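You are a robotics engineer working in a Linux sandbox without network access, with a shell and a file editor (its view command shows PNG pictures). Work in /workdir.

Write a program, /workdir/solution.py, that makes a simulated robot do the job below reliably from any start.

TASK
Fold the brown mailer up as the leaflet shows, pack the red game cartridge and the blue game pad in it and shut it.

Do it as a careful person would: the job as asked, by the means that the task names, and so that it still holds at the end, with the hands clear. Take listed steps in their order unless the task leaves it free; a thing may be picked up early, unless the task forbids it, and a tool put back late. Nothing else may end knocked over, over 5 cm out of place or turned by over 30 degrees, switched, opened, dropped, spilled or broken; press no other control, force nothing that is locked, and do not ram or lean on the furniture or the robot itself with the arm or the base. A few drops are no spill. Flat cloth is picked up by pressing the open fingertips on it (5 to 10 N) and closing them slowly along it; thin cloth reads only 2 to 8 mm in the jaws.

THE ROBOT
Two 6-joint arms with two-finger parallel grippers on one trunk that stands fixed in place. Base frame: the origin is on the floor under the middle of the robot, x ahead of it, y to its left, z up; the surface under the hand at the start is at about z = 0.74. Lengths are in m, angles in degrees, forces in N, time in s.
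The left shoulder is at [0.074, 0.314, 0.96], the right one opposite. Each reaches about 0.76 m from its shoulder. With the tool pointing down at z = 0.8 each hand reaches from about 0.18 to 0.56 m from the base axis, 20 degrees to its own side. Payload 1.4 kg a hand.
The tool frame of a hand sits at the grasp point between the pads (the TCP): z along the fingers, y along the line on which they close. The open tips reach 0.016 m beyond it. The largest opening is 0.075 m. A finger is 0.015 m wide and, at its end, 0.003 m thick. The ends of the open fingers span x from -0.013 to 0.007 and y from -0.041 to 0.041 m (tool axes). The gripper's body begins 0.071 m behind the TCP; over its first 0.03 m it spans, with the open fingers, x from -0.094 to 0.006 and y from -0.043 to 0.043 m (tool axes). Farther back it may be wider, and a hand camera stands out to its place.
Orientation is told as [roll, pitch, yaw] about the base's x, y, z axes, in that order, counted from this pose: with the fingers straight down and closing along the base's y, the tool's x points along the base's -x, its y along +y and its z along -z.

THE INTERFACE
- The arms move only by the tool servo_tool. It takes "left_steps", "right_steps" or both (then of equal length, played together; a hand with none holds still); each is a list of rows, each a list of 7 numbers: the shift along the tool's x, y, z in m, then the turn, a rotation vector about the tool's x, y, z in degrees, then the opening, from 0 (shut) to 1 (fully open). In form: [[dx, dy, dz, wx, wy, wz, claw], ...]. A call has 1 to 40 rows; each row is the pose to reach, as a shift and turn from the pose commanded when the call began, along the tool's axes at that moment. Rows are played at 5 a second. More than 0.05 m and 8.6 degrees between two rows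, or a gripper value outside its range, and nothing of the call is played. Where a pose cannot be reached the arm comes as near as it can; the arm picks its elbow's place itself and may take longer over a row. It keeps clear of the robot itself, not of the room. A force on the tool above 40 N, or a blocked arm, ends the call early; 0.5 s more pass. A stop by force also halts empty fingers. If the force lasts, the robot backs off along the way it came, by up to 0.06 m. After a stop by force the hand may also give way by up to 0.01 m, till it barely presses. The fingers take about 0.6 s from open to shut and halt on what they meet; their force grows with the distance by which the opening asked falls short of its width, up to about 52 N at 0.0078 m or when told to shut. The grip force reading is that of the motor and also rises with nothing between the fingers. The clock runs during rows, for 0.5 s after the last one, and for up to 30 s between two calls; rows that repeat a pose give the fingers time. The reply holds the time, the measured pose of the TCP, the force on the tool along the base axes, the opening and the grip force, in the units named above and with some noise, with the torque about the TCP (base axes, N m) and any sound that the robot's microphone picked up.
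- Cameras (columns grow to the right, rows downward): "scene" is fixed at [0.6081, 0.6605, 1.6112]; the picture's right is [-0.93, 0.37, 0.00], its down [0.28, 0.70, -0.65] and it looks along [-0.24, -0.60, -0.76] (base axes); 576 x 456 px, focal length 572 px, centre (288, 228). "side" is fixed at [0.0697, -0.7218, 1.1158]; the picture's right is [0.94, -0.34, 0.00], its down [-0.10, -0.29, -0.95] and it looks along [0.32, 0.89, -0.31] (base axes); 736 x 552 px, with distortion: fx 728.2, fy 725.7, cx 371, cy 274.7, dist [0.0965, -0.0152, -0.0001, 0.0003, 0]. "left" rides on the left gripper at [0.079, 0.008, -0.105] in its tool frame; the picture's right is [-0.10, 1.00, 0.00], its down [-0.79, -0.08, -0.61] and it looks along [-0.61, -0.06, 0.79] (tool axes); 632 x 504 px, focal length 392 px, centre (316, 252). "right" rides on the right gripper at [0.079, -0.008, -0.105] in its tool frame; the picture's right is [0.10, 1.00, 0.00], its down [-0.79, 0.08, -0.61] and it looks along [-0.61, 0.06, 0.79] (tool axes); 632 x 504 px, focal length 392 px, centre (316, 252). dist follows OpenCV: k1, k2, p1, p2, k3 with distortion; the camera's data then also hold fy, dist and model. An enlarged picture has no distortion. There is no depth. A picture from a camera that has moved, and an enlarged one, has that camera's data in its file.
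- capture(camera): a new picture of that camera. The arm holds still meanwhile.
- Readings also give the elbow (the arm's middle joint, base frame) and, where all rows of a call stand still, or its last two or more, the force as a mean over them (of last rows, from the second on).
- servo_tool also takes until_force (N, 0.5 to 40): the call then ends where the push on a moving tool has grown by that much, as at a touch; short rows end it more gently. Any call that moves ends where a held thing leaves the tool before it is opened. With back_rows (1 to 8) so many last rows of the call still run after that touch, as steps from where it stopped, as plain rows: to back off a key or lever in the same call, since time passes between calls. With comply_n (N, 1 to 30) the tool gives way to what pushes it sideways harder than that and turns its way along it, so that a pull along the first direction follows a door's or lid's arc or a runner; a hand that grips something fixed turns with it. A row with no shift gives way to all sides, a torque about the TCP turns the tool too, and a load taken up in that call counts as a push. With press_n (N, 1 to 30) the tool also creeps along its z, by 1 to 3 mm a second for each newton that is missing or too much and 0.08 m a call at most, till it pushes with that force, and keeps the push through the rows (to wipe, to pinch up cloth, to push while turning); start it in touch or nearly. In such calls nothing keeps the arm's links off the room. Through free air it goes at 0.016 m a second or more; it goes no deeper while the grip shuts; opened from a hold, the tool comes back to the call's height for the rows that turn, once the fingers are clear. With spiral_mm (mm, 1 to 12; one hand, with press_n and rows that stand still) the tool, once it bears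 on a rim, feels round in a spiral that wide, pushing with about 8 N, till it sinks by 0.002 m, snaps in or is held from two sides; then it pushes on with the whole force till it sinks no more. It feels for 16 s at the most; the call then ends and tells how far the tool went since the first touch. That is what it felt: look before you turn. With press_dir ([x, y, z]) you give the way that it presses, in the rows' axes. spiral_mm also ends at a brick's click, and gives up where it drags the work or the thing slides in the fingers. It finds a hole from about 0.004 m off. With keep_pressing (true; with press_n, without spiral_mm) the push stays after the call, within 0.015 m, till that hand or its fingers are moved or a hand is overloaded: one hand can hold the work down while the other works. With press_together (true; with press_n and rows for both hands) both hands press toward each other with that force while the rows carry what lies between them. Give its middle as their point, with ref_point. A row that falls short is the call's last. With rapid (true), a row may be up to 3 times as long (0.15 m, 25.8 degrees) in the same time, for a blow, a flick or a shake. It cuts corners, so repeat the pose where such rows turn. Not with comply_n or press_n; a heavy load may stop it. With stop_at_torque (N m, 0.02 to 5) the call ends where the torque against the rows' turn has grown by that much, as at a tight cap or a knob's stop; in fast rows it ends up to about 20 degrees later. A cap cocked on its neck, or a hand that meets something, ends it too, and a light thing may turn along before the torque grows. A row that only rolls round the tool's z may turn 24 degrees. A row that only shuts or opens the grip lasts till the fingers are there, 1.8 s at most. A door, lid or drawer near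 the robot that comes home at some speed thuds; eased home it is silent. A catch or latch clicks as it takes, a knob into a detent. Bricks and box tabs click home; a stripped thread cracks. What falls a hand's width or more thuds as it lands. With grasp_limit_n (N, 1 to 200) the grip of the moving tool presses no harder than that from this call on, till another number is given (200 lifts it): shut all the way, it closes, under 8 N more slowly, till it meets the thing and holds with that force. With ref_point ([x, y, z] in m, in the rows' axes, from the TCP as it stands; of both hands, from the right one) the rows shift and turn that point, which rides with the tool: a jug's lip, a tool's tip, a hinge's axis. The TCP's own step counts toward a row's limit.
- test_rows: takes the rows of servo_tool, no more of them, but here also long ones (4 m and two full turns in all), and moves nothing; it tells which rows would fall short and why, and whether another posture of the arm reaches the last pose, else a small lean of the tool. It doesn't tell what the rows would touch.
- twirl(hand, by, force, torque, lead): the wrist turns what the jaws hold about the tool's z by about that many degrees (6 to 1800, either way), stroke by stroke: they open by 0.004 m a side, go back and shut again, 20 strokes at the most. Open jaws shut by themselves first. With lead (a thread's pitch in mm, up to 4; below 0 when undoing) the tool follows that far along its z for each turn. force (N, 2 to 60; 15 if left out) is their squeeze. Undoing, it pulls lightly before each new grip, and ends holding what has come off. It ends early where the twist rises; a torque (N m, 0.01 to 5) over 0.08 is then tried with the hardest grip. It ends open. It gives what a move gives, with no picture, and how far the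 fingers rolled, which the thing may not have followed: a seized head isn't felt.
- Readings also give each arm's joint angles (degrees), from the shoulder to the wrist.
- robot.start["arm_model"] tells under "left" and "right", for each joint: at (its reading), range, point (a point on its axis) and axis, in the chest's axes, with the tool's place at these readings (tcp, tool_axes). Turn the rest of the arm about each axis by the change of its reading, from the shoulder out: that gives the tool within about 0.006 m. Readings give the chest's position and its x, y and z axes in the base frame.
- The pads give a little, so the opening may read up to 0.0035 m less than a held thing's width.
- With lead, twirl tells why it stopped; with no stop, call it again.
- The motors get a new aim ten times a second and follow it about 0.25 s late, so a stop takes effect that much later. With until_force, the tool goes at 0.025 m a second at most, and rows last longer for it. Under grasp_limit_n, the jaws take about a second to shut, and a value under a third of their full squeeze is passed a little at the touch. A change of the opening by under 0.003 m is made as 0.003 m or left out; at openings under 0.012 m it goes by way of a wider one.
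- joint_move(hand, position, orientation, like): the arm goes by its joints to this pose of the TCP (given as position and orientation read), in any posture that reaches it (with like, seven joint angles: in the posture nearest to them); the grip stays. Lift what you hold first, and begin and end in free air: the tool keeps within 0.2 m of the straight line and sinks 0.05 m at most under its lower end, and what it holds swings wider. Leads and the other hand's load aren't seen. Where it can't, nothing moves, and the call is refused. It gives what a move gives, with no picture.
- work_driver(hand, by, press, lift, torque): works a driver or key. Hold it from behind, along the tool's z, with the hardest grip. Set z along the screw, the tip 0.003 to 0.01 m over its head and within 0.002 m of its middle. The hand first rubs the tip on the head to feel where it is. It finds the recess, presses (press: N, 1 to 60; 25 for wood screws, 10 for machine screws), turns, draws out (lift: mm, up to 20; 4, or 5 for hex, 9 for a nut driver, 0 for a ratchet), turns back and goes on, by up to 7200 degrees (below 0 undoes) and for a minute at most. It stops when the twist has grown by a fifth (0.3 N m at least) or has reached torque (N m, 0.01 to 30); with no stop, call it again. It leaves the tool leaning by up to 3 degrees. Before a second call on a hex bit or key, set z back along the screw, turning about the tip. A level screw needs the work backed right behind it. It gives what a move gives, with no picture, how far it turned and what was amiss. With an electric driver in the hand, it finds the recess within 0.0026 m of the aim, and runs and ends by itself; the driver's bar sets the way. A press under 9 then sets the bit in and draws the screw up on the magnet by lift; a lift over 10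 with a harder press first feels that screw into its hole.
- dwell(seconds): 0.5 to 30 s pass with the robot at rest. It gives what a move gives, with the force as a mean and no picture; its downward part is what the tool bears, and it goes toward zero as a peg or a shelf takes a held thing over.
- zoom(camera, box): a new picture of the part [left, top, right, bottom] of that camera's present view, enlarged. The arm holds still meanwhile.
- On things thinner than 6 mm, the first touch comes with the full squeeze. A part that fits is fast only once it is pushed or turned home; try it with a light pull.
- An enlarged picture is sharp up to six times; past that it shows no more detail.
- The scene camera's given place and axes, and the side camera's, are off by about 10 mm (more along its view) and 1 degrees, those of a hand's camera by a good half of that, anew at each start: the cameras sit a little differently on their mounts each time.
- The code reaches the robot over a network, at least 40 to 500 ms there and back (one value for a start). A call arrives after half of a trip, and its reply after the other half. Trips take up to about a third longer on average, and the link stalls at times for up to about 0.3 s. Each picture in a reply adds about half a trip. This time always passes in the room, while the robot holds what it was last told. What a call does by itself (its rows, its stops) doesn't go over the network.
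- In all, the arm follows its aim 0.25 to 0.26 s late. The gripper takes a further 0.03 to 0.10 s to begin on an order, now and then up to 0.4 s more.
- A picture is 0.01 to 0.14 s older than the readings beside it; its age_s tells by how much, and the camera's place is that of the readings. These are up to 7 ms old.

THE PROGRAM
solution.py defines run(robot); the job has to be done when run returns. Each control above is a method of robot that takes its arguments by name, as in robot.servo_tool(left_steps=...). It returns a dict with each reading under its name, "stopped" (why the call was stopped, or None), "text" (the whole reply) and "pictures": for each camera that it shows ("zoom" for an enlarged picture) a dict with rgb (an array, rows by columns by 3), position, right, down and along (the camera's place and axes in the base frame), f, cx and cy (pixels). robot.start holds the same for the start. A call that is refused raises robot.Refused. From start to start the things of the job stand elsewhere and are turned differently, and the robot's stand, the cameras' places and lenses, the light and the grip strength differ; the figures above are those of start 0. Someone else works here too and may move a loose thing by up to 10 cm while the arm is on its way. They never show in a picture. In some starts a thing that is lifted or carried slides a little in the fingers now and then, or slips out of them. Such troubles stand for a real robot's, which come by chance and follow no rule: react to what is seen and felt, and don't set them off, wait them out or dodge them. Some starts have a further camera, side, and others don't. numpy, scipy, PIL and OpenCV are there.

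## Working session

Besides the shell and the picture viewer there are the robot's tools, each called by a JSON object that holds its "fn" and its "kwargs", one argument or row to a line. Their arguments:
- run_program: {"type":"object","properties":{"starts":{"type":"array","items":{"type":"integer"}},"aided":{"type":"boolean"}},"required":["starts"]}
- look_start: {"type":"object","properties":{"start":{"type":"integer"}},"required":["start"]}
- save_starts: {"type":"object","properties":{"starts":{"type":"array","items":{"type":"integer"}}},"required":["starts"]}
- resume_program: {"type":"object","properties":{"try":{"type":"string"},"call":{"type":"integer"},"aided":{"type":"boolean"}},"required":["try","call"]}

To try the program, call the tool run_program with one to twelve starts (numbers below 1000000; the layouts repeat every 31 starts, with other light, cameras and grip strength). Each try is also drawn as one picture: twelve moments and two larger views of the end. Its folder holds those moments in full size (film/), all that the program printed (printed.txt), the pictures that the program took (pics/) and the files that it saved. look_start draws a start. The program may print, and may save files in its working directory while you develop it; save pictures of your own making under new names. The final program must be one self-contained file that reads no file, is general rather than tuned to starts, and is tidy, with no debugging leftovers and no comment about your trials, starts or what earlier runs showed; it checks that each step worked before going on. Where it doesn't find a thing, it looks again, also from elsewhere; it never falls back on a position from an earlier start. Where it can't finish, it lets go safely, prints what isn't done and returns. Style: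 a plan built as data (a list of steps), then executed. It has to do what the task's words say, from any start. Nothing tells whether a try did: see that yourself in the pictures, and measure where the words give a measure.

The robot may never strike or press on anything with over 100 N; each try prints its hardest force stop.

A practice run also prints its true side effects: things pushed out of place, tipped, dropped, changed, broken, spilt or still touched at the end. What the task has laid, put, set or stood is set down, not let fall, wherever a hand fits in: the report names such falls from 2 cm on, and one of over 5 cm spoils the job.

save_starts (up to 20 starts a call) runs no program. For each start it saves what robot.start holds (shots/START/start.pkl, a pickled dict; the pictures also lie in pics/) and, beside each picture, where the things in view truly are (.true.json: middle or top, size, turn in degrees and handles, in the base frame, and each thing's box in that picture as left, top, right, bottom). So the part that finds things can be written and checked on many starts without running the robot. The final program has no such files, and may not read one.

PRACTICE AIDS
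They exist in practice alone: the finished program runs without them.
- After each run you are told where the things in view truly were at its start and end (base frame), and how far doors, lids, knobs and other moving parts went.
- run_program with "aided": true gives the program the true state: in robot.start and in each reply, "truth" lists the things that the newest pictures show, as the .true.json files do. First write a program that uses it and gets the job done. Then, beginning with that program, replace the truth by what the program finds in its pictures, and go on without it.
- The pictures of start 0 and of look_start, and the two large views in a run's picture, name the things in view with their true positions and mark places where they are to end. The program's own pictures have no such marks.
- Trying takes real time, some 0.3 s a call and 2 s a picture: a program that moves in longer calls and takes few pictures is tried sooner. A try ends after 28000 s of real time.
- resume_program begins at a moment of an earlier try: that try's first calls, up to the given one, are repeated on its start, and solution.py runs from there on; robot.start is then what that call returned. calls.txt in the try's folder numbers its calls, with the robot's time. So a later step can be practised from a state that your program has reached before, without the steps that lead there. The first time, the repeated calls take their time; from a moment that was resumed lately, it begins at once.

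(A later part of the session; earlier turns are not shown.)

```bash
cd /workdir && cat src/g_fold.py src/h_pack.py src/i_shut.py
```

```text
from f_job import *

# ---------------------------------------------------------------- folding

Hold = namedtuple("Hold", "hand pose force pinch")
OUTWARD = {"left": -1, "right": 1}


def rest_angle(peak):
    """Where a crease comes back to after it was held at a peak angle for some seconds."""
    return 0.63 * (peak - 11.5)


def down(pose, force, grip=None):
    return Stop(pose, grip, (0, 0, -force))


class Folder(Job):
    hold = None

    def travel(self, hand, goal, opening=None):
        """Travel, after the other hand has made way if it is free."""
        other = OTHER[hand]
        if not (self.hold and self.hold.hand == other):
            passing = [robot_balls(hand, pose, OPEN) for pose in self._leg(hand, self.hands.aim(hand), goal)]
            if ball_gap(np.vstack(passing), self.hands.balls(other)) < 70:
                super().travel(other, standing_by(other))
        super().travel(hand, goal, opening)

    # ------------------------------------------------------------ holding the mailer

    def approach(self, hand, pose, opening, away=None):
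        """Travel to a place short of a pose, get there exactly, and go on to the pose."""
        before = pose @ shift(z=-40) if away is None else shift(*away) @ pose
        self.travel(hand, before, opening)
        self.hands.settle(hand, before, 1.5)
        self.hands.go(hand, pose, pace=8)

    def roomiest(self, hand, choices, poses):
        """The choice whose poses keep the arm farthest from its limits."""
        return max(choices, key=lambda choice: min(self.hands.room(hand, pose) for pose in poses(choice)))

    def press(self, hand, spot, yaw, lean, toward, opening, force):
        """Hold the mailer down with the fingertips at a spot of its own frame."""
        pose = upright(spot, yaw, lean, toward)
        lowest = place(pose, [(x, y * (opening / 2 + 3), TIP) for x in (-6, 6) for y in (-1, 1)])[:, 2].min()
        pose = self.belief.mailer() @ shift(z=spot[2] - lowest) @ pose
        self.approach(hand, shift(z=4) @ pose, opening, (0, 0, 16))
        self.hands.go(hand, down(pose, force), pace=20, rest=0)
        self.hold = Hold(hand, pose, force, False)

    def press_flat(self, hand, x, y, yaw, lean, toward, opening, force):
        """The same on the blank as it lies across, with x counted away from the robot."""
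        if cos(self.heading()) < 0:
            x, yaw, toward = -x, 180 - yaw, 180 - toward
        self.press(hand, (x, y, CARD), yaw, lean, toward, opening, force)

    def pinch(self, hand, pose, thickness=CARD):
        """Shut the fingers on card."""
        self.hands.go(hand, Stop(pose, 0), pace=5, rest=3)
        self.hold = Hold(hand, pose, 0, True)
        if not thickness / 2.5 < self.hands.opening(hand) < thickness + 4:
            raise Trouble(f"the {hand} hand missed the card")

    def wall_grip(self, wall, along, radius, angle, camera, pitch, slope=66):
        return beside(self.crease(wall, along), *polar(radius, angle), max(angle, slope), camera, pitch)

    def hold_wall(self, hand, wall, along, radius, pitch, upright_at=89):
        """Hold the front or the back wall upright by its end, and the mailer down with it."""
        side = OUTWARD[hand]
        grip = lambda angle: self.wall_grip(wall, along * side, radius, angle, side, pitch)
        angle = self.belief.angle(wall)
        self.approach(hand, grip(angle), 24)
        self.hands.settle(hand, grip(angle), 1.5)
        self.pinch(hand, grip(angle))
        self.hands.go(hand, down(grip(upright_at), 8), pace=8)
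        self.hold = Hold(hand, grip(upright_at), 8, True)
        self.belief.expect(wall, upright_at, 1)
        self.note(hand, "holds")  # dev

    def hold_side(self, side):
        """Hold the mailer by a side wall that is finished."""
        crease = self.crease(side + " outer wall", -12)
        grip = beside(crease, -3.4, 36, 90, self.near_side(crease), 30)
        self.approach(side, grip, 30)
        self.hands.settle(side, grip, 1.5)
        self.pinch(side, grip, 9.5)
        self.hands.go(side, down(grip, 8), pace=8)
        self.hold = Hold(side, grip, 8, True)
        self.note(side, "holds")  # dev

    def let_go(self):
        if self.hold:
            hand, pose, _, pinch = self.hold
            self.hold = None
            self.hands.go(hand, pose, pace=25, rest=0)
            if pinch:
                self.hands.set_grip(hand, 30)
            self.hands.go(hand, pose @ shift(z=-45), pace=20, rest=0)

    def sweep(self, hand, crease, path, start, end, push, most, step, tip=(0, 0, TIP), inward=0.0):
        """Lead a fingertip round a crease, pushing as hard as the panel has resisted so far."""
        angle = start
        for _ in range(int((end - start) / step) + 5):
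            goal = min(angle + step, end)
            self.hands.go(hand, *[Stop(path(a), None, crease[:3, :3] @ np.insert(polar(-inward * (a < 65), a, -push), 1, 0))
                                  for a in np.linspace(angle, goal, 4)[1:]], pace=9, rest=0)
            pose, force = self.hands.bearing(hand)
            x, _, z = place(inverse(crease) @ pose, tip)
            angle = goal + wrap(atan2(z, x) - goal)
            force = force @ crease[:3, :3]
            push = np.clip(force[2] * cos(angle) - force[0] * sin(angle) + 0.3 * (goal - angle > 3), 0, most)
            self.note(hand, f"sweep {goal:.0f}", crease, tip)  # dev
            if angle > end - 2.5:
                break
        return angle

    # ------------------------------------------------------------ the blank lies across

    def hand_at(self, panel):
        """The hand on whose side a panel lies."""
        return "left" if PANELS[panel][1][1] * cos(self.heading()) > 0 else "right"

    def fold_flat(self, name, along, reach, peak, seconds):
        """Pry a panel off the table by its edge with the pad of one finger, then push it over from below."""
        hand, hands, (holder, held, weight, _) = OTHER[self.hold.hand], self.hands, self.hold
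        crease, opening, edge = self.crease(name, along), 30, reach - 1
        camera = self.near_side(crease)
        tip = (0, camera * opening / 2, TIP)
        at = lambda x, z, slope: beside(crease, x, z, slope, camera, 0, opening)
        force = lambda x, z: crease[:3, :3] @ (x, 0, z)
        over = lambda a: at(*polar(reach - np.interp(a, (0, 30, 60), (2, 8, 13)), a), np.interp(a, (65, 125), (72, 50)))
        seat = lambda slope: [at(edge + 11, 3, slope), Stop(at(edge + 5, -1, slope), None, force(0, -2)),
                              Stop(at(edge, -1, slope), None, force(-2, -5))]
        brace = lambda against: [Stop(held, None, force(against, -weight))]
        self.approach(hand, at(edge + 13, 10, 81), opening, (0, 0, 6))
        hands.move({hand: [*seat(81), Stop(at(edge, -1, 81), None, force(-10, -5))], holder: brace(6)}, pace=7, rest=0)
        self.note(hand, "seat", crease, tip)  # dev
        hands.go(hand, *[Stop(at(*polar(edge, a, 1), 81), None, force(*polar(-min(10 + 0.4 * a, 14), a, -min(0.45 * a, 6))))
                         for a in (1, 8, 16, 26, 36)], pace=9, rest=0)
        self.note(hand, "lift", crease, tip)  # dev
        hands.move({hand: [at(*polar(edge + 2, 36), 81), at(edge + 18, 30, 81), at(edge + 18, 12, 72), *seat(72)[:2],
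                           Stop(over(1), None, force(-4, 0))], holder: brace(3)}, pace=10, rest=0)
        self.note(hand, "again", crease, tip)  # dev
        reached = self.sweep(hand, crease, over, 1, peak, 4, 20, 22, tip, 3)
        self.hands.wait(seconds)
        clear = rest_angle(reached) - 15
        hands.move({hand: [*map(over, np.linspace(reached, clear, 6)), shift(z=35) @ over(clear)], holder: brace(0)}, pace=14, rest=0)
        self.let_go()
        self.belief.expect(name, rest_angle(reached), 8)
        self.belief.jostle(2, 1)

    def raise_front(self):
        self.press_flat(OTHER[self.hand_at("front")], -35, 24, 60, 28, 60, 50, 17)
        self.fold_flat("front", -35 * np.sign(cos(self.heading())), 58, 112, 3)

    def bend_front(self):
        """Bend the front wall so far over that it stays upright."""
        hand, peak, camera = self.hand_at("back"), 154, self.near_side(self.crease("front"))
        along = -22 * np.sign(cos(self.heading()))
        pitch = self.roomiest(hand, range(10, 41, 5), lambda p: [self.wall_grip("front", along, 36, a, camera, p) for a in (75, peak)])
        grip = lambda angle: self.wall_grip("front", along, 36, angle, camera, pitch, 75)
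        angle = self.belief.angle("front")
        self.approach(hand, grip(angle), 32)
        self.hands.settle(hand, grip(angle), 1.5)
        self.pinch(hand, grip(max(angle, 75)))
        for angles in ((85, 95, 105), (115, 125, 132), (138, 144), (149, peak)):  # dev
            self.hands.go(hand, *[down(grip(a), np.interp(a, (90, 132, 154), (3, 5, 12))) for a in angles], pace=10)
            self.note(hand, f"bent {angles[-1]}", self.crease("front", along))  # dev
        self.hands.wait(7)
        self.note(hand, "held", self.crease("front", along))  # dev
        self.hands.go(hand, *map(grip, np.linspace(peak, 92, 6)))
        self.hold = self.hold._replace(pose=grip(92))
        self.let_go()
        self.belief.expect("front", rest_angle(peak), 4)
        for side in HANDS:
            self.belief.expect(side + " front ear", -15, 10)
        self.belief.jostle(5, 3)

    def fold_flap(self):
        """Bend the tuck flap up a little, so that a finger can get under it."""
        self.press_flat(OTHER[self.hand_at("flap")], -15, 135, 300, 14, 300, 50, 17)
        self.fold_flat("flap", 0, 51.6, 55, 0.5)

    def raise_back(self):
        """Lift the lid by its flap, and the back wall with it."""
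        hand, crease = self.hand_at("back"), self.crease("back")
        self.press_flat(OTHER[hand], 30, 0, 0, 15, 270, 0, 10)
        at = lambda x, z, slope=34: beside(crease, x, z, slope, self.near_side(crease))
        over = lambda a: at(*polar(np.interp(a, (2, 14), (182, 179)), a), np.interp(a, (5, 90), (34, 50)))
        self.approach(hand, at(198, 11), 0, crease[:3, :3] @ (17, 0, 13))
        self.hands.go(hand, at(182, 6), *[Stop(over(a), None, (0, 0, 1.2)) for a in (4, 7, 11, 16, 22)], pace=8, rest=0)
        self.sweep(hand, crease, over, 22, 101, 1.2, 3, 28)
        self.hands.wait(6)
        self.hands.go(hand, *map(over, np.linspace(101, 45, 6)), over(45) @ shift(z=-50), pace=20, rest=0)
        self.let_go()
        self.belief.expect("back", 46, 6)
        self.belief.expect("lid", 1, 2)
        self.belief.jostle(2, 1)

    def turn_box(self, x, y):
        """Take the mailer by its front wall and bring it to a place, with that wall toward the robot."""
        hand = "left" if wrap(self.heading() + 90) > 0 else "right"
        grip = self.wall_grip("front", 0, 36, self.belief.angle("front"), OUTWARD[hand], 20)
        self.approach(hand, grip, 24)
        self.pinch(hand, grip)
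        start, held = self.belief.x[:3].copy(), inverse(self.belief.mailer()) @ self.hands.pose(hand)
        at = lambda p: shift(p[0], p[1], TABLE) @ spin(2, p[2]) @ held
        goal = (x, y, start[2] + wrap(-90 - start[2]))
        self.hands.go(hand, *map(at, np.linspace(start, goal, 10)))
        self.hands.settle(hand, at(goal), 2)
        mailer = self.hands.pose(hand) @ inverse(held)
        self.belief.x[:3] = *mailer[:2, 3], atan2(mailer[1, 0], mailer[0, 0])
        self.belief.jostle(4, 2)
        self.hold = self.hold._replace(pose=self.hands.aim(hand))
        self.let_go()

    # ------------------------------------------------------------ the front faces the robot

    def bend_back(self, hand):
        """Take the back wall by its ear and bend it far over."""
        side, peak = OUTWARD[hand], 130
        grip = lambda angle, along=104: self.wall_grip("back", along * side, 35, angle, side, -32)
        angle = self.belief.angle("back")
        angle = max(angle, (angle + 66) / 2 - 2)
        self.approach(hand, grip(angle), 32, (grip(angle, 146) - grip(angle))[:3, 3])
        self.hands.settle(hand, grip(angle), 1.5)
        self.pinch(hand, grip(max(angle, 66)))
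        self.hands.go(hand, *[down(grip(a), 2) for a in np.linspace(max(angle, 66), peak, 9)], pace=10)
        self.note(hand, "bent")  # dev
        self.hands.wait(6)
        self.hands.go(hand, *map(grip, np.linspace(peak, 76, 6)))
        self.hold = self.hold._replace(pose=grip(76))
        self.let_go()
        self.belief.expect("back", rest_angle(peak), 4)
        self.belief.jostle(5, 3)

    def tab_pose(self, name, angle, radius, height, stance, **changed):
        """Shut fingers behind a tab on the side of an upright panel. Their stance is the bearing and the size
        of their lean and the bearing of the camera, all counted like the tab's angle."""
        parent, (x, _), _, _ = PANELS[name]
        panel, hinge = self.panels(**changed)[PANEL[parent]], PANELS[parent][1][1]
        out, up, inward = panel[:3, 0] * np.sign(x), panel[:3, 1] * np.sign(hinge), panel[:3, 2]
        toward = lambda a: cos(a) * out + sin(a) * inward
        bearing, lean, camera = (np.interp(angle, (0, 140), ends) for ends in zip(*stance))
        return pointing(place(panel, (x, hinge + np.sign(hinge) * height, 0)) + radius * toward(angle),
                        cos(lean) * up + sin(lean) * toward(bearing), toward(camera))

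    def fold_ear(self, side, wall):
        name, peak = f"{side} {wall} ear", 124
        stance = {"back": ((28, 54, 92), (72, 50, 140)), "front": ((15, 32, -10), (43, 31, 15))}[wall]
        over = lambda a, radius=31, height=36: self.tab_pose(name, a, radius, height, stance)
        behind = min(self.belief.angle(name), 40) - 19
        self.approach(side, over(behind, 40), 0, (over(behind + 5, 62, 50) - over(behind, 40))[:3, 3])
        crease = self.crease(name, np.sign(PANELS[wall][1][1]) * 85)
        self.note(side, "behind", crease)  # dev
        self.sweep(side, crease, over, behind, peak, 1.8, 3, 40)
        self.hands.wait(4)
        self.hands.go(side, *map(over, np.linspace(peak, 55, 5)), over(55, 40, 80), pace=16, rest=0)
        self.belief.expect(name, rest_angle(peak + 14), 8)
        self.note(side, "ear")  # dev

    def astride(self, side, z, opening, x=CARD / 2, slope=90, force=(0, 0)):
        """The open fingers over a side wall, with the outer tip at (x, z) of the outer wall's crease."""
        crease = self.crease(side + " outer wall", -14)
        pose = beside(crease, x, z, slope, self.near_side(crease), np.interp(z, (25, 60), (26, 38)), opening)
        return Stop(pose, opening, crease[:3, :3] @ (force[0], 0, force[1]))

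    def raise_side(self, side):
        """Tip the mailer, slip a finger under one side and lift that side upright."""
        hands, (holder, held, weight, _) = self.hands, self.hold
        crease = self.crease(side + " outer wall", -14)
        far_edge = crease @ shift(-166.6, 0, -CARD / 2)
        tipped = lambda angle, force: down(far_edge @ spin(1, -angle) @ inverse(far_edge) @ held, force)
        at = lambda x, z, slope=35, pitch=0: beside(crease, x, z, slope, self.near_side(crease), pitch)
        over = lambda a: at(*polar(98, a, 3), np.interp(a, (20, 92), (35, 70)), np.interp(a, (20, 80), (0, 38)))
        self.travel(side, at(150, 30), 0)
        hands.settle(side, at(150, 30), 2)
        hands.go(holder, *[tipped(a, 2) for a in (0, 5, 10)], pace=6)
        self.note(side, "tipped", crease)  # dev
        hands.go(side, at(130, 11), over(6), pace=8)
        hands.move({holder: [tipped(10, 2), tipped(5, 2), tipped(0, 3), tipped(0, weight)],
                    side: [down(over(a), -1) for a in (12, 18, 24, 30)]}, pace=6, rest=0)
        self.note(side, "lifted", crease)  # dev
        self.sweep(side, crease, over, 30, 92, 1.1, 2, 32)

    def curl_side(self, side):
        """With one finger outside the outer wall, the other leads the inner wall over and down."""
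        def curl(angle):
            x, z = np.array((0, 58)) + polar(6.7, 90 + angle / 2) + polar(34, 90 + angle, 3)
            opening = max(np.interp(angle, (10, 60), (0, 1)) * (np.interp(angle, (110, 150), (12, CARD / 2)) - x), 0)
            force = np.array(polar(0, 90 + angle, -2.6)) * (np.interp(angle, (110, 150), (1, 0)), 1)
            return self.astride(side, z, opening, x + opening, np.interp(angle, (0, 50), (70, 90)), force)

        for angles in ((10, 20, 30, 40), (50, 60, 70, 80), (90, 100, 110, 120)):  # dev
            self.hands.go(side, *map(curl, angles), pace=6, rest=0)  # dev
            self.note(side, f"curl {angles[-1]}", self.crease(side + " outer wall", -14))  # dev
        self.hands.go(side, *map(curl, range(130, 160, 10)), pace=6, rest=0)
        self.note(side, "curled", self.crease(side + " outer wall", -14))  # dev

    def squeeze_side(self, side):
        """Slowly squeeze the double wall near its foot, so that the tab finds its slot."""
        hands = self.hands
        hands.go(side, self.astride(side, 14, 27))
        hands.settle(side, self.astride(side, 14, 27).pose, 1.5)
        clicks = hands.clicks
        hands.go(side, *[self.astride(side, 14, opening) for opening in (20, 20, 20, 16.5, 16.5, 16.5, 13)], pace=2, rest=2)
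        self.note(side, "squeezed")  # dev
        for opening in (9.5, 13, 5, 13):
            if hands.clicks == clicks:
                hands.go(side, self.astride(side, 14, max(opening, 9.5))._replace(grip=opening), pace=2, rest=5)
                self.note(side, f"squeeze {opening}")  # dev
        hands.go(side, self.astride(side, 14, 16, 3.5), self.astride(side, 14, 22, 6), pace=2, rest=0)
        hands.go(side, self.astride(side, 80, 22, 6), rest=0)
        self.note(side, "up")  # dev

    def press_top(self, side):
        """Push the top of a double wall down till its tab is home."""
        top = lambda z, force=0: self.astride(side, z, 0, -4.5, force=(0, -force))
        self.hands.go(side, top(80), top(66))
        self.hands.settle(side, top(66).pose, 1.5)
        self.hands.go(side, top(61, 4), top(61, 14), rest=4)
        self.note(side, "pressed")  # dev
        self.hands.go(side, top(61), top(90), pace=20)
        for crease in ("outer wall", "wall top", "inner wall", "front ear", "back ear"):
            self.belief.expect(f"{side} {crease}", 90, 3)
from g_fold import *

# ---------------------------------------------------------------- packing

Item = namedtuple("Item", "name length width height hand")
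CARTRIDGE = Item("red game cartridge", 66, 54, 16, "left")
PAD = Item("blue game pad", 92, 48, 16, "right")


def grasp(pitch):
    """Tool across the width of an item, in the item's frame (x along its length, origin under its middle)."""
    return upright((-5, 0, 5 + 6 * sin(abs(pitch))), 0, pitch, 180)


class Packer(Folder):
    def pick(self, hand, item, where, pitch):
        """Lift an item that lies at a pose. Gives the tool's pose in the item's frame."""
        hands = self.hands
        where = self.roomiest(hand, (where, where @ spin(2, 180)), lambda w: [w @ grasp(pitch)])
        pose = where @ grasp(pitch)
        self.approach(hand, pose, OPEN, (0, 0, 30))
        hands.settle(hand, pose, 1.5)
        hands.go(hand, Stop(hands.aim(hand), 0), pace=8, rest=3)
        held = inverse(where) @ hands.pose(hand)
        held = shift(y=-held[1, 3]) @ spin(2, -atan2(-held[0, 1], held[1, 1])) @ held
        self.note(hand, f"picked {twist(inverse(pose) @ hands.pose(hand))}")  # dev
        hands.go(hand, shift(z=50) @ pose, pace=10)
        return held

    def pack(self, item, where, level):
        """Lay an item into the mailer, on what is there. The hand leans away from the open lid."""
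        hand, hands = item.hand, self.hands
        held = self.pick(hand, item, where, 10)
        at = lambda y, z, roll: (self.belief.mailer() @ shift(0, y, z + item.width / 2 * sin(roll)) @ spin(0, roll)
                                 @ spin(2, 90 + 90 * OUTWARD[hand]) @ held)
        over, near, home = at(-6, 72, 15), at(4 - level / 5, CARD + level + 14, 10), at(6 - level / 5, CARD + level, 10)
        self.travel(hand, over)
        hands.settle(hand, over)
        hands.go(hand, hands.lead(hand, over) @ near, pace=8)
        hands.settle(hand, near)
        lead = hands.lead(hand, near)
        hands.go(hand, down(lead @ home, 1), pace=5, rest=2)
        self.note(hand, f"put {twist(inverse(home) @ hands.pose(hand))}")  # dev
        hands.set_grip(hand, item.width + 5, pace=6)
        hands.go(hand, lead @ near, lead @ over, pace=10)
        self.note(hand, "out")  # dev
from h_pack import *

# ---------------------------------------------------------------- shutting

LID, FLAP, PALM = 94.4, 51.6, 84.0


class Shutter(Packer):
    def fold_wing(self, side):
        name, peak = side + " wing", 158
        over = lambda a, radius=36, height=48: self.tab_pose(name, a, radius, height, ((5, 63, 20), (47, 65, 70)))
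        behind = min(self.belief.angle(name), 60) - 17
        self.approach(side, over(behind, 40), 0, (over(behind, 70, 58) - over(behind, 40))[:3, 3])
        crease = self.crease(name, 155)
        self.note(side, "behind", crease)  # dev
        self.sweep(side, crease, over, behind, peak, 2.2, 3.5, 36)
        self.hands.wait(6)
        self.note(side, "held", crease)  # dev
        self.hands.go(side, *map(over, np.linspace(peak, 70, 5)), over(60, 70, 58), pace=16, rest=0)
        self.belief.expect(name, 92, 6)
        self.note(side, "wing")  # dev

    def bend_flap(self, hand):
        """With the open fingers on both sides of the lid, the palm bends the flap over."""
        hands, peak = self.hands, 114
        crease = self.crease("flap", 28 * OUTWARD[hand])

        def cage(angle, above=0):
            x, z = np.add(polar(FLAP, angle), polar(above, 22, 57))
            return beside(crease, x, z, 22, -OUTWARD[hand], 28, OPEN) @ shift(-6, 0, PALM)

        angle = self.belief.angle("flap")
        self.approach(hand, cage(angle, 15), OPEN, (cage(angle, 90) - cage(angle, 15))[:3, 3])
        hands.settle(hand, cage(angle, 15), 1.5)
        hands.go(hand, *[down(cage(a), np.interp(a, (30, 60), (0, 3.5))) for a in np.linspace(angle, peak, 8)], pace=8, rest=5)
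        self.note(hand, "cage", crease)  # dev
        hands.go(hand, *map(cage, (90, 70, 55)), cage(55, 90), pace=14)
        self.belief.expect("flap", 56, 6)
        self.note(hand, "flap")  # dev

    def on_lid(self, hand, x, z, slope, opening, force=0.0):
        """The open fingers across the lid's crease, the hind tip at (x, z) of that crease."""
        return down(beside(self.crease("lid"), x, z, slope, -OUTWARD[hand], 20, opening) @ shift(-6), force, opening)

    @staticmethod
    def wedge(lid, flap, off=0.0):
        """Place, slope and opening of fingers that have one tip on the lid and the other on the flap."""
        slope = np.interp(lid, (0, 20, 67), (14, 10, 27))
        front = np.add(polar(LID, lid), polar(35, lid + flap, CARD / 2 + off))
        across, normal = np.array(polar(0, slope, 1)), np.array(polar(0, lid, 1))
        opening = min((CARD / 2 + off - front @ normal) / (across @ normal), OPEN)
        return *(front + opening * across), slope, opening

    def back_up(self, hand):
        """Set the shut fingers behind the back wall, so that the mailer cannot slide away."""
        side = OUTWARD[hand]
        behind = lambda y: self.belief.mailer() @ pointing((0, y, 34), (0.93 * side, 0.12, 0.35), (0, -1, 0))
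        self.approach(hand, behind(66), 0, self.belief.mailer()[:3, :3] @ (20 * side, 12, 12))
        self.hands.settle(hand, behind(66), 1.5)
        self.hands.go(hand, self.hands.lead(hand, behind(66)) @ behind(56), pace=4)
        self.hands.settle(hand, behind(56), 1.5, 1)
        self.hold = Hold(hand, behind(66), 0, False)
        self.note(hand, f"backs {place(inverse(self.belief.mailer()) @ self.hands.pose(hand), (0, 0, TIP))}")  # dev

    def shut_lid(self, hand):
        """One fingertip keeps the flap bent while the other tips the lid, until the flap is behind the front wall."""
        hands, bent = self.hands, 118
        wedge = lambda lid, flap, off=0.0: self.on_lid(hand, *self.wedge(lid, flap, off), np.interp(flap, (60, 100), (0, 2.5)))
        lid, flap = self.belief.angle("lid"), self.belief.angle("flap")
        start = wedge(lid, flap, 8)
        self.approach(hand, start.pose, start.grip, (0, 0, 20))
        for way in (((lid + 2, 65, 3), (lid + 4, 80, 1), (lid + 6, 95), (lid + 10, 108)), ((max(25, lid + 11), 114), (max(38, lid + 12), bent)), ((50, bent),)):  # dev
            hands.go(hand, *[wedge(*w) for w in way], pace=6)  # dev
            self.note(hand, f"wedge {way[-1]} {twist(inverse(wedge(*way[-1]).pose) @ hands.pose(hand))}")  # dev
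        hands.settle(hand, wedge(50, bent).pose, 1.5)
        self.note(hand, "settled")  # dev
        lead = hands.lead(hand, wedge(50, bent).pose)
        for a in (58, 66):  # dev
            hands.go(hand, Stop(lead @ wedge(a, bent).pose, wedge(a, bent).grip), pace=5, rest=2)  # dev
            self.note(hand, f"in {a}")  # dev
        along = norm(self.wedge(66, bent)[:2])
        press = lambda angle, slope, opening, force: self.on_lid(hand, *polar(along, angle, CARD / 2), slope, opening, force)
        hands.go(hand, press(67, 14, 52, 4), press(70, 5, OPEN, 4), pace=6)
        self.note(hand, "opened")  # dev
        hands.go(hand, press(80, 5, OPEN, 6), press(90, 5, OPEN, 8), press(90, 5, OPEN, 12), pace=5)
        self.note(hand, "down")  # dev
        hands.wait(8)
        hands.go(hand, press(90, 5, OPEN, 0), shift(z=40) @ press(90, 5, OPEN, 0).pose)
        self.let_go()
        self.belief.expect("lid", 88, 4)
        self.belief.expect("flap", 91, 2)
        self.note(hand, "shut")  # dev
```

```bash
cd /workdir && cat dev/mk.py dev/xp.py dev/x1.py dev/x8.py dev/dry.py dev/off.py dev/ov.py
```

```text
#!/usr/bin/env python3
"""mk.py [extra dev files]: src/*.py + extras -> solution.py"""
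import sys,glob,re,py_compile
parts=sorted(glob.glob('/workdir/src/[a-y]_*.py'))+(['/workdir/dev/'+f for f in sys.argv[1:]] if sys.argv[1:] else glob.glob('/workdir/src/z_*.py'))
out='\n\n'.join(re.sub(r'^from ([a-z]_\w+|xp|x\w+lib) import \*\n+','',open(f).read(),flags=re.M) for f in parts)
open('/workdir/solution.py','w').write(out); py_compile.compile('/workdir/solution.py',doraise=True); print(len(out.splitlines()),'lines')
from i_shut import *
import pickle, os, time, json, re
np.set_printoptions(precision=1, suppress=True, linewidth=200)
TOP=Shutter
TN={'front wall':'front','back wall':'back','tuck flap':'flap','left lid wing':'left wing','right lid wing':'right wing'}
def short(n): return ''.join(w[0].upper() if w in('left','right') else w[:3] for w in n.split())
class Spy:
    def __init__(s,robot,n=0):
        s.r=robot; s.start=robot.start; s.Refused=robot.Refused; s.n=s.n0=n; s.ang={}; s.things={}; s.note(robot.start)
    def note(s,r):
        s.fresh=set()
        for t in r.get('truth',[]):
            if 'now' in t: k=TN.get(t['name'][13:],t['name'][13:]); s.ang[k]=t['now']; s.fresh.add(k)
            else: s.things[t['name']]=t
        snd=[l for l in r.get('text','').split('\n') if l.strip() and not re.match(r'time_s|(left|right)_(mean|pos|ori|con|ft_|ope|gri|joi|elb)|chest|(left|right) joints allow|truth|taken|Picture|picture',l)]
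        if snd and s.n>s.n0: print('   TEXT',s.n,[l[:300] for l in snd])
    def __getattr__(s,k):
        f=getattr(s.r,k)
        def g(*a,**kw):
            r=f(*a,**kw); s.n+=1; s.note(r); return r
        return g
class Dev(TOP):
    last={}
    def note(j,h,tag,K=None,pt=(0,0,TIP)):
        a=j.robot.ang; t=j.robot.things.get('brown mailer'); s=''
        if K is not None:
            P,F=j.hands.bearing(h); p=place(inverse(K)@P,pt); F=F@K[:3,:3]; b=atan2(p[2],p[0])
            s=f'r{np.hypot(p[0],p[2]):.0f} b{b:.0f} y{p[1]:.0f} Fr{F[0]*cos(b)+F[2]*sin(b):.1f} Ft{F[2]*cos(b)-F[0]*sin(b):.1f} '
        if t and j.robot.fresh: a={**a,'x':t['centre'][0]*1000,'y':t['centre'][1]*1000,'yaw':t['yaw'],'tilt':t['tilt']}
        ch={k:v for k,v in a.items() if abs(v-j.last.get(k,0))>0.9}; j.last={**j.last,**ch}
        print(f'  #{j.robot.n} {tag} {s}op{j.hands.opening(h):.1f} |',' '.join(f'{short(k)} {v:g}' for k,v in ch.items()))
def dev_job(robot,src=None,call=None):
    spy=Spy(robot,call or 0)
    if src:
        ck=pickle.load(open(f'/workdir/runs/{src}/ck{call}.pkl','rb'))
        spy.start=dict(robot.start); spy.start['pictures']=ck['pictures']
        j=Dev.__new__(Dev); j.__dict__.update(ck['job']); j.hold=j.hold and Hold(*j.hold); j.robot=spy; j.belief=Belief(ck['mounts']); j.belief.x,j.belief.cov=ck['x'],ck['cov']
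        j.hands=Hands(spy,j.belief); j.hands.sent,j.hands.grip=ck['sent'],ck['grip']; spy.ang={**ck['ang'],**spy.ang}; spy.things={**ck['things'],**spy.things}
    else: j=Dev(spy)
    see=j.belief.see
    def logged(picture,hand,reading,hidden,*a,**kw):
        b=j.belief; x0,c0=b.x.copy(),b.cov.copy(); q=see(picture,hand,reading,hidden,*a,**kw)
        pickle.dump(dict(picture=picture,hand=hand,reading=reading,hidden=np.packbits(hidden),x=x0,cov=c0,mounts=b.mounts,ang=dict(spy.ang),fresh=spy.fresh,things=spy.things,x1=b.x.copy()),open(f'see{spy.n:03d}.pkl','wb'))
        sd=np.sqrt(np.diag(b.cov))
        print(f'  see#{spy.n}',hand,'q',q and round(q,2),'pose',b.x[:3],'d',b.x[:3]-x0[:3],' '.join(f'{short(c)} {x0[6+i]:.0f}>{b.x[6+i]:.1f}~{sd[6+i]:.1f}({spy.ang.get(c)}{"" if c in spy.fresh else "?"})' for i,c in enumerate(CREASES) if c0[6+i,6+i]>4 or abs(b.x[6+i]-spy.ang.get(c,0))>3))
        return q
    j.belief.see=logged
    return j
def ck(j,tag=''):
    j.hands.move({'left':[j.hands.aim('left')]},rest=0)
    s=j.robot
    pickle.dump(dict(job={k:(tuple(v) if isinstance(v,Hold) else v) for k,v in j.__dict__.items() if k not in('robot','belief','hands') and not callable(v)},pictures={h:s.start['pictures'][h] for h in HANDS},mounts=j.belief.mounts,x=j.belief.x,cov=j.belief.cov,sent=j.hands.sent,grip=j.hands.grip,ang=s.ang,things=s.things),open(f'ck{s.n}.pkl','wb'))
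    print(f'== ck {s.n} {tag} t={j.hands.reply["time_s"]}',tr(j))
def tr(j):
    s=j.robot; t=s.things.get('brown mailer')
    return f'{t and t["centre"]} {t and t["yaw"]} {t and t["tilt"]} '+' '.join(f'{short(k)} {v}{"" if k in s.fresh else "?"}' for k,v in s.ang.items() if abs(v)>0.4)
def show(j,h,tag='',K=None,pt=(0,0,TIP)):
    K=j.belief.mailer() if K is None else K; P=inverse(K)@j.hands.pose(h); A=inverse(K)@j.hands.aim(h)
    print(f'  {tag} #{j.robot.n} {h} tip',place(P,pt),'lead',place(A,pt)-place(P,pt),'F',np.array(j.hands.reply[h+'_contact_force'])@K[:3,:3],'op',round(j.hands.opening(h),1),'|',tr(j))
def seed(j):
    t=j.robot.things['brown mailer']
    for i,(v,s) in enumerate(zip([t['centre'][0]*1000,t['centre'][1]*1000,t['yaw']],(3,3,1))): j.belief.loosen(i,s,v)
def sync(j,*names):
    for c in names or CREASES:
        if c in j.robot.fresh: j.belief.expect(c,j.robot.ang[c],0.3)
def guess(j,name,a):
    j.belief.expect(name,a,8); sync(j,name)
def stiff(j,h):
    H=j.hands; q=joints_for(h,H.reading(h))[0]; qs=joints_for(h,H.sent[h])[0]; Fr=arm_frames(h,q)
    F=np.array(H.reply[h+'_contact_force']); Tq=np.array(H.reply[h+'_ft_torque'])
    tau=np.array([(np.cross((Fr[6][:3,3]-f[:3,3])/1000,F)+Tq)@f[:3,a] for f,(_,a) in zip(Fr,LINKS)])
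    print('    dq',(q-qs).round(2).tolist(),'tau',tau.round(2).tolist(),'k',(tau/np.radians(q-qs)).round(0).tolist())
def force(j,h):
    H=j.hands; q=joints_for(h,H.reading(h))[0]; qs=joints_for(h,H.sent[h])[0]; Fr=arm_frames(h,q); p=place(Fr[6],(0,0,TIP))
    J=np.array([np.cross(f[:3,a],p-f[:3,3]) for f,(_,a) in zip(Fr,LINKS)]); w=1/np.array([4,4,4,1,1,1.])
    return np.linalg.lstsq(J*w[:,None],(qs-q)*STIFFNESS*w,rcond=None)[0]
def follow(j):
    if not j.robot.fresh: j.tp=getattr(j,"tp",None); return
    """move the believed pose by as much as the true pose has moved since the last call"""
    t=j.robot.things['brown mailer']; p=np.array([t['centre'][0]*1000,t['centre'][1]*1000,t['yaw']])
    if hasattr(j,'tp'): d=p-j.tp; d[2]=wrap(d[2]); j.belief.x[:3]+=d
    j.tp=p
def refresh(j):
    j.hands.snap('scene'); sync(j); follow(j)
def need(j,**lim):
    if not j.robot.fresh: 
        for k,(a,b) in lim.items():
            if isinstance(k,str) and not a<=j.belief.angle(k.replace('_',' '))<=b: j.belief.expect(k.replace('_',' '),(a+b)/2,1)
        return
    for k,(a,b) in lim.items():
        v=j.robot.ang[k.replace('_',' ')]; assert a<=v<=b or k.replace('_',' ') not in j.robot.fresh,(k,v)
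def true_item(j,name):
    t=j.robot.things[name]; return shift(t['centre'][0]*1000,t['centre'][1]*1000,TABLE)@spin(2,t['yaw']+90)
from xp import *
def drag(j,x,y,yaw):
    H=j.hands; B0=j.belief.mailer(); turn=wrap(yaw-j.heading()); p0=j.belief.x[:3].copy()
    loc={h:place(inverse(B0),B0[:3,3]+place(spin(2,-turn/2),(0,85*SIDE[h],0))) for h in HANDS}
    def tool(h,f,z): return upright(place(shift(p0[0]+(x-p0[0])*f,p0[1]+(y-p0[1])*f,TABLE+z)@spin(2,p0[2]+turn*f),loc[h]),0,28,110*SIDE[h])
    for h in HANDS: j.travel(h,tool(h,0,25),0)
    H.move({h:[tool(h,0,6),tool(h,0,-9)] for h in HANDS},pace=6)
    for h in HANDS: show(j,h,'pressed')
    H.move({h:[tool(h,f,-9) for f in np.linspace(0,1,8)] for h in HANDS},pace=8)
    for h in HANDS: show(j,h,'dragged',shift(x,y,TABLE)@spin(2,yaw))
    print(loc)
    now={h:H.pose(h) for h in HANDS}
    H.move({h:[now[h],shift(z=40)@now[h]] for h in HANDS})
    j.belief.x[:3]=x,y,p0[2]+turn; j.belief.jostle(12,5)
def run(robot):
    j=dev_job(robot); seed(j)
    for h in HANDS: j.stand_by(h)
    for h in HANDS:
        j.look(h); j.look(h,unlike=[j.camera(h)[:3,3]]); j.stand_by(h)
    ck(j,'calibrated')
    drag(j,360,0,0)
    j.stand_by('right'); j.look('left'); ck(j,'dragged')
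from xp import *
def run(robot):
    j=dev_job(robot,'046_start3',364)
    j.back_up('right'); refresh(j); ck(j,'backed')
    j.shut_lid('left'); j.stand_by('left'); j.stand_by('right'); refresh(j); j.hands.wait(5); ck(j,'shut')
"""dry.py module [src call]: run a program on a kinematic stand-in (no physics)"""
import sys; sys.path[:0]=['/workdir/src','/workdir/dev']
from xp import *
import importlib
class Dry:
    Refused=RuntimeError
    def __init__(s,start=3,ck=None):
        s.start=dict(pickle.load(open(f'/workdir/shots/{start}/start.pkl','rb'))); s.t=0; s.pics=s.start['pictures']
        s.cmd={h:read_pose(s.start,h) for h in HANDS}; s.op={h:75. for h in HANDS}
        if ck: c=pickle.load(open(ck,'rb')); s.cmd,s.op=dict(c['sent']),dict(c['grip'])
        s.start.update(s.reply())
    def reply(s):
        r=dict(stopped=None,text='',time_s=round(s.t,1),pictures=s.pics)
        for h in HANDS:
            m=s.cmd[h]@DOWN
            r.update({h+'_position':m[:3,3]/1000,h+'_orientation':Rotation.from_matrix(m[:3,:3]).as_euler('xyz',degrees=True),h+'_contact_force':[0,0,0],h+'_ft_torque':[0,0,0],h+'_opening':max(s.op[h],4.5)/1000,h+'_gripper_force':0})
        return r
    def servo_tool(s,**kw):
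        for h in HANDS:
            if h+'_steps' in kw:
                rows=kw[h+'_steps']; n=len(rows); last=np.eye(4)
                for r in rows:
                    m=motion(np.multiply(r[:6],(1e3,1e3,1e3,1,1,1))); d=twist(inverse(last)@m); last=m
                    assert norm(d[:3])<=50 and norm(d[3:])<=8.6,d
                s.cmd[h]=s.cmd[h]@m; s.op[h]=rows[-1][6]*75
        s.t+=n/5+0.8; return s.reply()
    def dwell(s,seconds): s.t+=seconds; return s.reply()
    def capture(s,camera): return s.reply()
if __name__=='__main__':
    Belief.see=lambda *a,**k: 0.9
    m=importlib.import_module(sys.argv[1]); os.chdir('/tmp')
    m.run(Dry(ck=f'/workdir/runs/{sys.argv[2]}/ck{sys.argv[3]}.pkl' if sys.argv[2:] else None))
import sys; sys.path[:0]=['/workdir/src','/workdir/dev']
from dry import *
def fake(x,y,yaw,**ang):
    r=Dry(); r.cmd={h:upright((300,330*SIDE[h],TABLE+170)) for h in HANDS}; r.start.update(r.reply())
    j=Dev.__new__(Dev); j.robot=Spy(r); j.belief=Belief(CAMERA_MOUNT); j.hands=Hands(j.robot,j.belief); j.belief.x[:3]=x,y,yaw
    for k,v in ang.items(): j.belief.expect(k.replace('_',' '),v,1)
    return j
"""ov.py run [calls]: re-fit logged looks and draw overlays"""
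from dbg import *
import glob
def refit(f):
    d=pickle.load(open(f,'rb')); b=Belief(d['mounts']); b.x,b.cov=d['x'].copy(),d['cov'].copy()
    hid=np.unpackbits(d['hidden']).reshape(504,632)>0
    q=b.see(d['picture'],d['hand'],d['reading'],hid); return d,b,q
if __name__=='__main__':
    fs=sorted(glob.glob(f'/workdir/runs/{sys.argv[1]}*/see*.pkl')); 
    if sys.argv[2:]: fs=[f for f in fs if str(int(f[-7:-4])) in sys.argv[2:]]
    ims=[]
    for f in fs:
        d,b,q=refit(f); im=overlay(d['picture'],b.last) if q else d['picture']['rgb'].copy()
        cv2.putText(im,f[-7:-4],(5,20),0,.7,(255,255,0),2); ims.append(im)
        print(f[-7:-4],q and round(q,2),' '.join(f'{c} {d["x"][6+i]:.0f}>{b.x[6+i]:.1f}({d["ang"].get(c)})' for i,c in enumerate(CREASES) if d['cov'][6+i,6+i]>4))
    grid(ims,min(3,len(ims)),w=632 if len(ims)<5 else 520)
```

```bash
cd /workdir; cat dev/dbg.py dev/mont.py run.sh; ls runs | tail -30; ls shots/3 shots/3/pics; cat shots/3/pics/*scene.true.json | head -c 2500
```

```text
import sys,time,pickle; sys.path[:0]=['/workdir/src']
from d_belief import *
from PIL import Image
np.set_printoptions(precision=2,suppress=True,linewidth=170)
def overlay(p,L,sc=1):
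    im=cv2.resize(p['rgb'],None,fx=sc,fy=sc,interpolation=cv2.INTER_CUBIC)
    g=L['views'][RIM_PANEL[L['rims']]]; at=pixels(p,np.einsum('nij,nj->ni',g[:,:3,:3],RIM_POINT[L['rims']])+g[:,:3,3])
    for u,f in zip(at,L['found']): cv2.circle(im,tuple(int(x) for x in ((u+0.5)*sc-0.5)*16),16,(0,255,0) if f else (255,0,0),-1,cv2.LINE_AA,4)
    return im
def grid(ims,cols,name='/workdir/pics/m.png',w=None):
    if w: ims=[cv2.resize(i,(w,w*i.shape[0]//i.shape[1]),interpolation=cv2.INTER_AREA) for i in ims]
    ims=list(ims)+[ims[0]*0]*(-len(ims)%cols)
    Image.fromarray(np.vstack([np.hstack(ims[i:i+cols]) for i in range(0,len(ims),cols)])).save(name)
def truth(r,n):
    for t in r.get('truth',[]):
        if t['name']==n: return t
def start_belief(st,sp=(8,2)):
    b=Belief({h:fit_mount(st['pictures'][h],h,st[h+'_opening']*1000)[0] for h in HANDS})
    t=truth(st,'brown mailer')
    for i,(v,s) in enumerate(zip([t['centre'][0]*1000,t['centre'][1]*1000,t['yaw']],(sp[0],sp[0],sp[1]))): b.loosen(i,s,v)
    return b
import sys,glob
from PIL import Image, ImageDraw
def mont(files,out,cols=3,W=480,crop=None):
    ims=[Image.open(f).convert('RGB') for f in files]
    if crop: ims=[im.crop(crop) for im in ims]
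    H=max(int(W*im.height/im.width) for im in ims)
    M=Image.new('RGB',(W*cols,H*((len(ims)+cols-1)//cols)))
    for i,(im,f) in enumerate(zip(ims,files)):
        t=im.resize((W,int(W*im.height/im.width)),Image.LANCZOS); ImageDraw.Draw(t).text((3,3),f.split('/')[-1][:-4],fill=(255,255,0))
        M.paste(t,((i%cols)*W,(i//cols)*H))
    M.save(out)
if __name__=='__main__':
    mont(sys.argv[3:],'/workdir/pics/m.png',int(sys.argv[1]),int(sys.argv[2]))
#!/bin/bash
PYTHONPATH=$PYTHONPATH:/workdir/dev:/workdir/src exec python3 "$@"
018_start3
019_start3
020_start3
021_start3
022_start3
023_start3
024_start3
025_start3
026_start3
027_start3
028_start3
029_start3
030_start3
031_start3
032_start3
033_start3
034_start3
035_start3
036_start3
037_start3
038_start3
039_start3
040_start3
041_start3
042_start3
043_start3
044_start3
045_start3
046_start3
047_start3
shots/3:
pics
start.pkl

shots/3/pics:
000_left.json
000_left.png
000_left.true.json
000_right.json
000_right.png
000_right.true.json
000_scene.json
000_scene.png
000_scene.true.json
000_side.json
000_side.png
000_side.true.json
{"time_s": 0.0, "things": [{"name": "brown mailer", "centre": [0.354, 0.161, 0.741], "size": [0.166, 0.098, 0.003], "yaw": 25.0, "tilt": 0, "foot_top_z": [0.74, 0.743], "box": [301, 238, 386, 331]}, {"name": "red game cartridge", "centre": [0.491, 0.365, 0.748], "size": [0.054, 0.066, 0.016], "yaw": 108.0, "tilt": 0, "foot_top_z": [0.74, 0.756], "box": [342, 390, 391, 445]}, {"name": "brown mailer inside", "top": [0.352, 0.164, 0.743], "size": [0.122, 0.071], "yaw": 25.0}, {"name": "blue game pad", "centre": [0.388, -0.234, 0.748], "size": [0.048, 0.092, 0.016], "yaw": -28.0, "tilt": 0, "foot_top_z": [0.74, 0.756], "box": [198, 144, 223, 181]}, {"name": "brown mailer left front ear", "centre": [0.294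, 0.049, 0.741], "handles": [[0.279, 0.045, 0.741]], "moves": "turns", "axis": [-0.42, 0.91, 0.0], "pivot": [0.315, 0.055, 0.741], "now": -0.0, "shut_open": [90.0, 0.0], "box": [312, 215, 344, 239]}, {"name": "brown mailer left inner wall", "centre": [0.194, 0.086, 0.741], "handles": [[0.175, 0.078, 0.741]], "moves": "turns", "axis": [-0.42, 0.91, 0.0], "pivot": [0.22, 0.098, 0.741], "now": -0.0, "shut_open": [90.0, 0.0], "box": [352, 197, 400, 232]}, {"name": "brown mailer left wall top", "centre": [0.223, 0.1, 0.741], "moves": "turns", "axis": [-0.42, 0.91, 0.0], "pivot": [0.226, 0.101, 0.741], "now": -0.0, "shut_open": [90.0, 0.0], "box": [351, 215, 396, 234]}, {"name": "brown mailer left outer wall", "centre": [0.252, 0.113, 0.741], "moves": "turns", "axis": [-0.42, 0.91, 0.0], "pivot": [0.279, 0.126, 0.741], "now": -0.0, "shut_open": [90.0, 0.0], "box": [338, 216, 397, 258]}, {"name": "brown mailer front wall", "centre": [0.387, 0.09, 0.741], "moves": "turns", "axis": [-0.91, -0.42, 0.0], "pivot": [0.375, 0.116, 0.741], "now": 0.0, "shut_open": [90.0, 0.0], "box": [273, 228, 338, 306]}, {"name": "brown mailer back wall", "centre": [0.321, 0.231, 0.741], "moves": "turns", "axis": [0.91, 0.42, 0.0], "pivot": [0.333, 0.205, 0.741], "now": -0.0, "shut_open": [90.0, 0.0], "box": [352, 259, 414, 344]}, {"name": "brown mailer lid", "centre": [0.289, 0.301, 0.741], "moves": "turns", "axis": [0.91, 0.42, 0.0], "pivot": [0.309, 0.258, 0.741], "now": -0.0, "shut_open": [90.0, 0.0], "box": [385, 274, 462, 364]}, {"name": "brown mailer left lid wing", "centre": [0.205, 0.262, 0.741], "handles": [[0.183, 0.262, 0.741]], "moves": "turns", "axis": [-0.42, 0.91, 0.0], "pivot": [0.225, 0.269, 0.741], "now": 0.0, "shut_open": [90.0, 0.0], "box": [414, 263, 458, 293]}, {"name
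```

```bash
cd /workdir && python3 dev/mont.py 4 400 $(for i in 0 1 2 4 5 6 7 8 9 10 11 12 13 14 15 16; do ls shots/$i/pics/*scene.png; done) && echo ok
```

```text
ok
```

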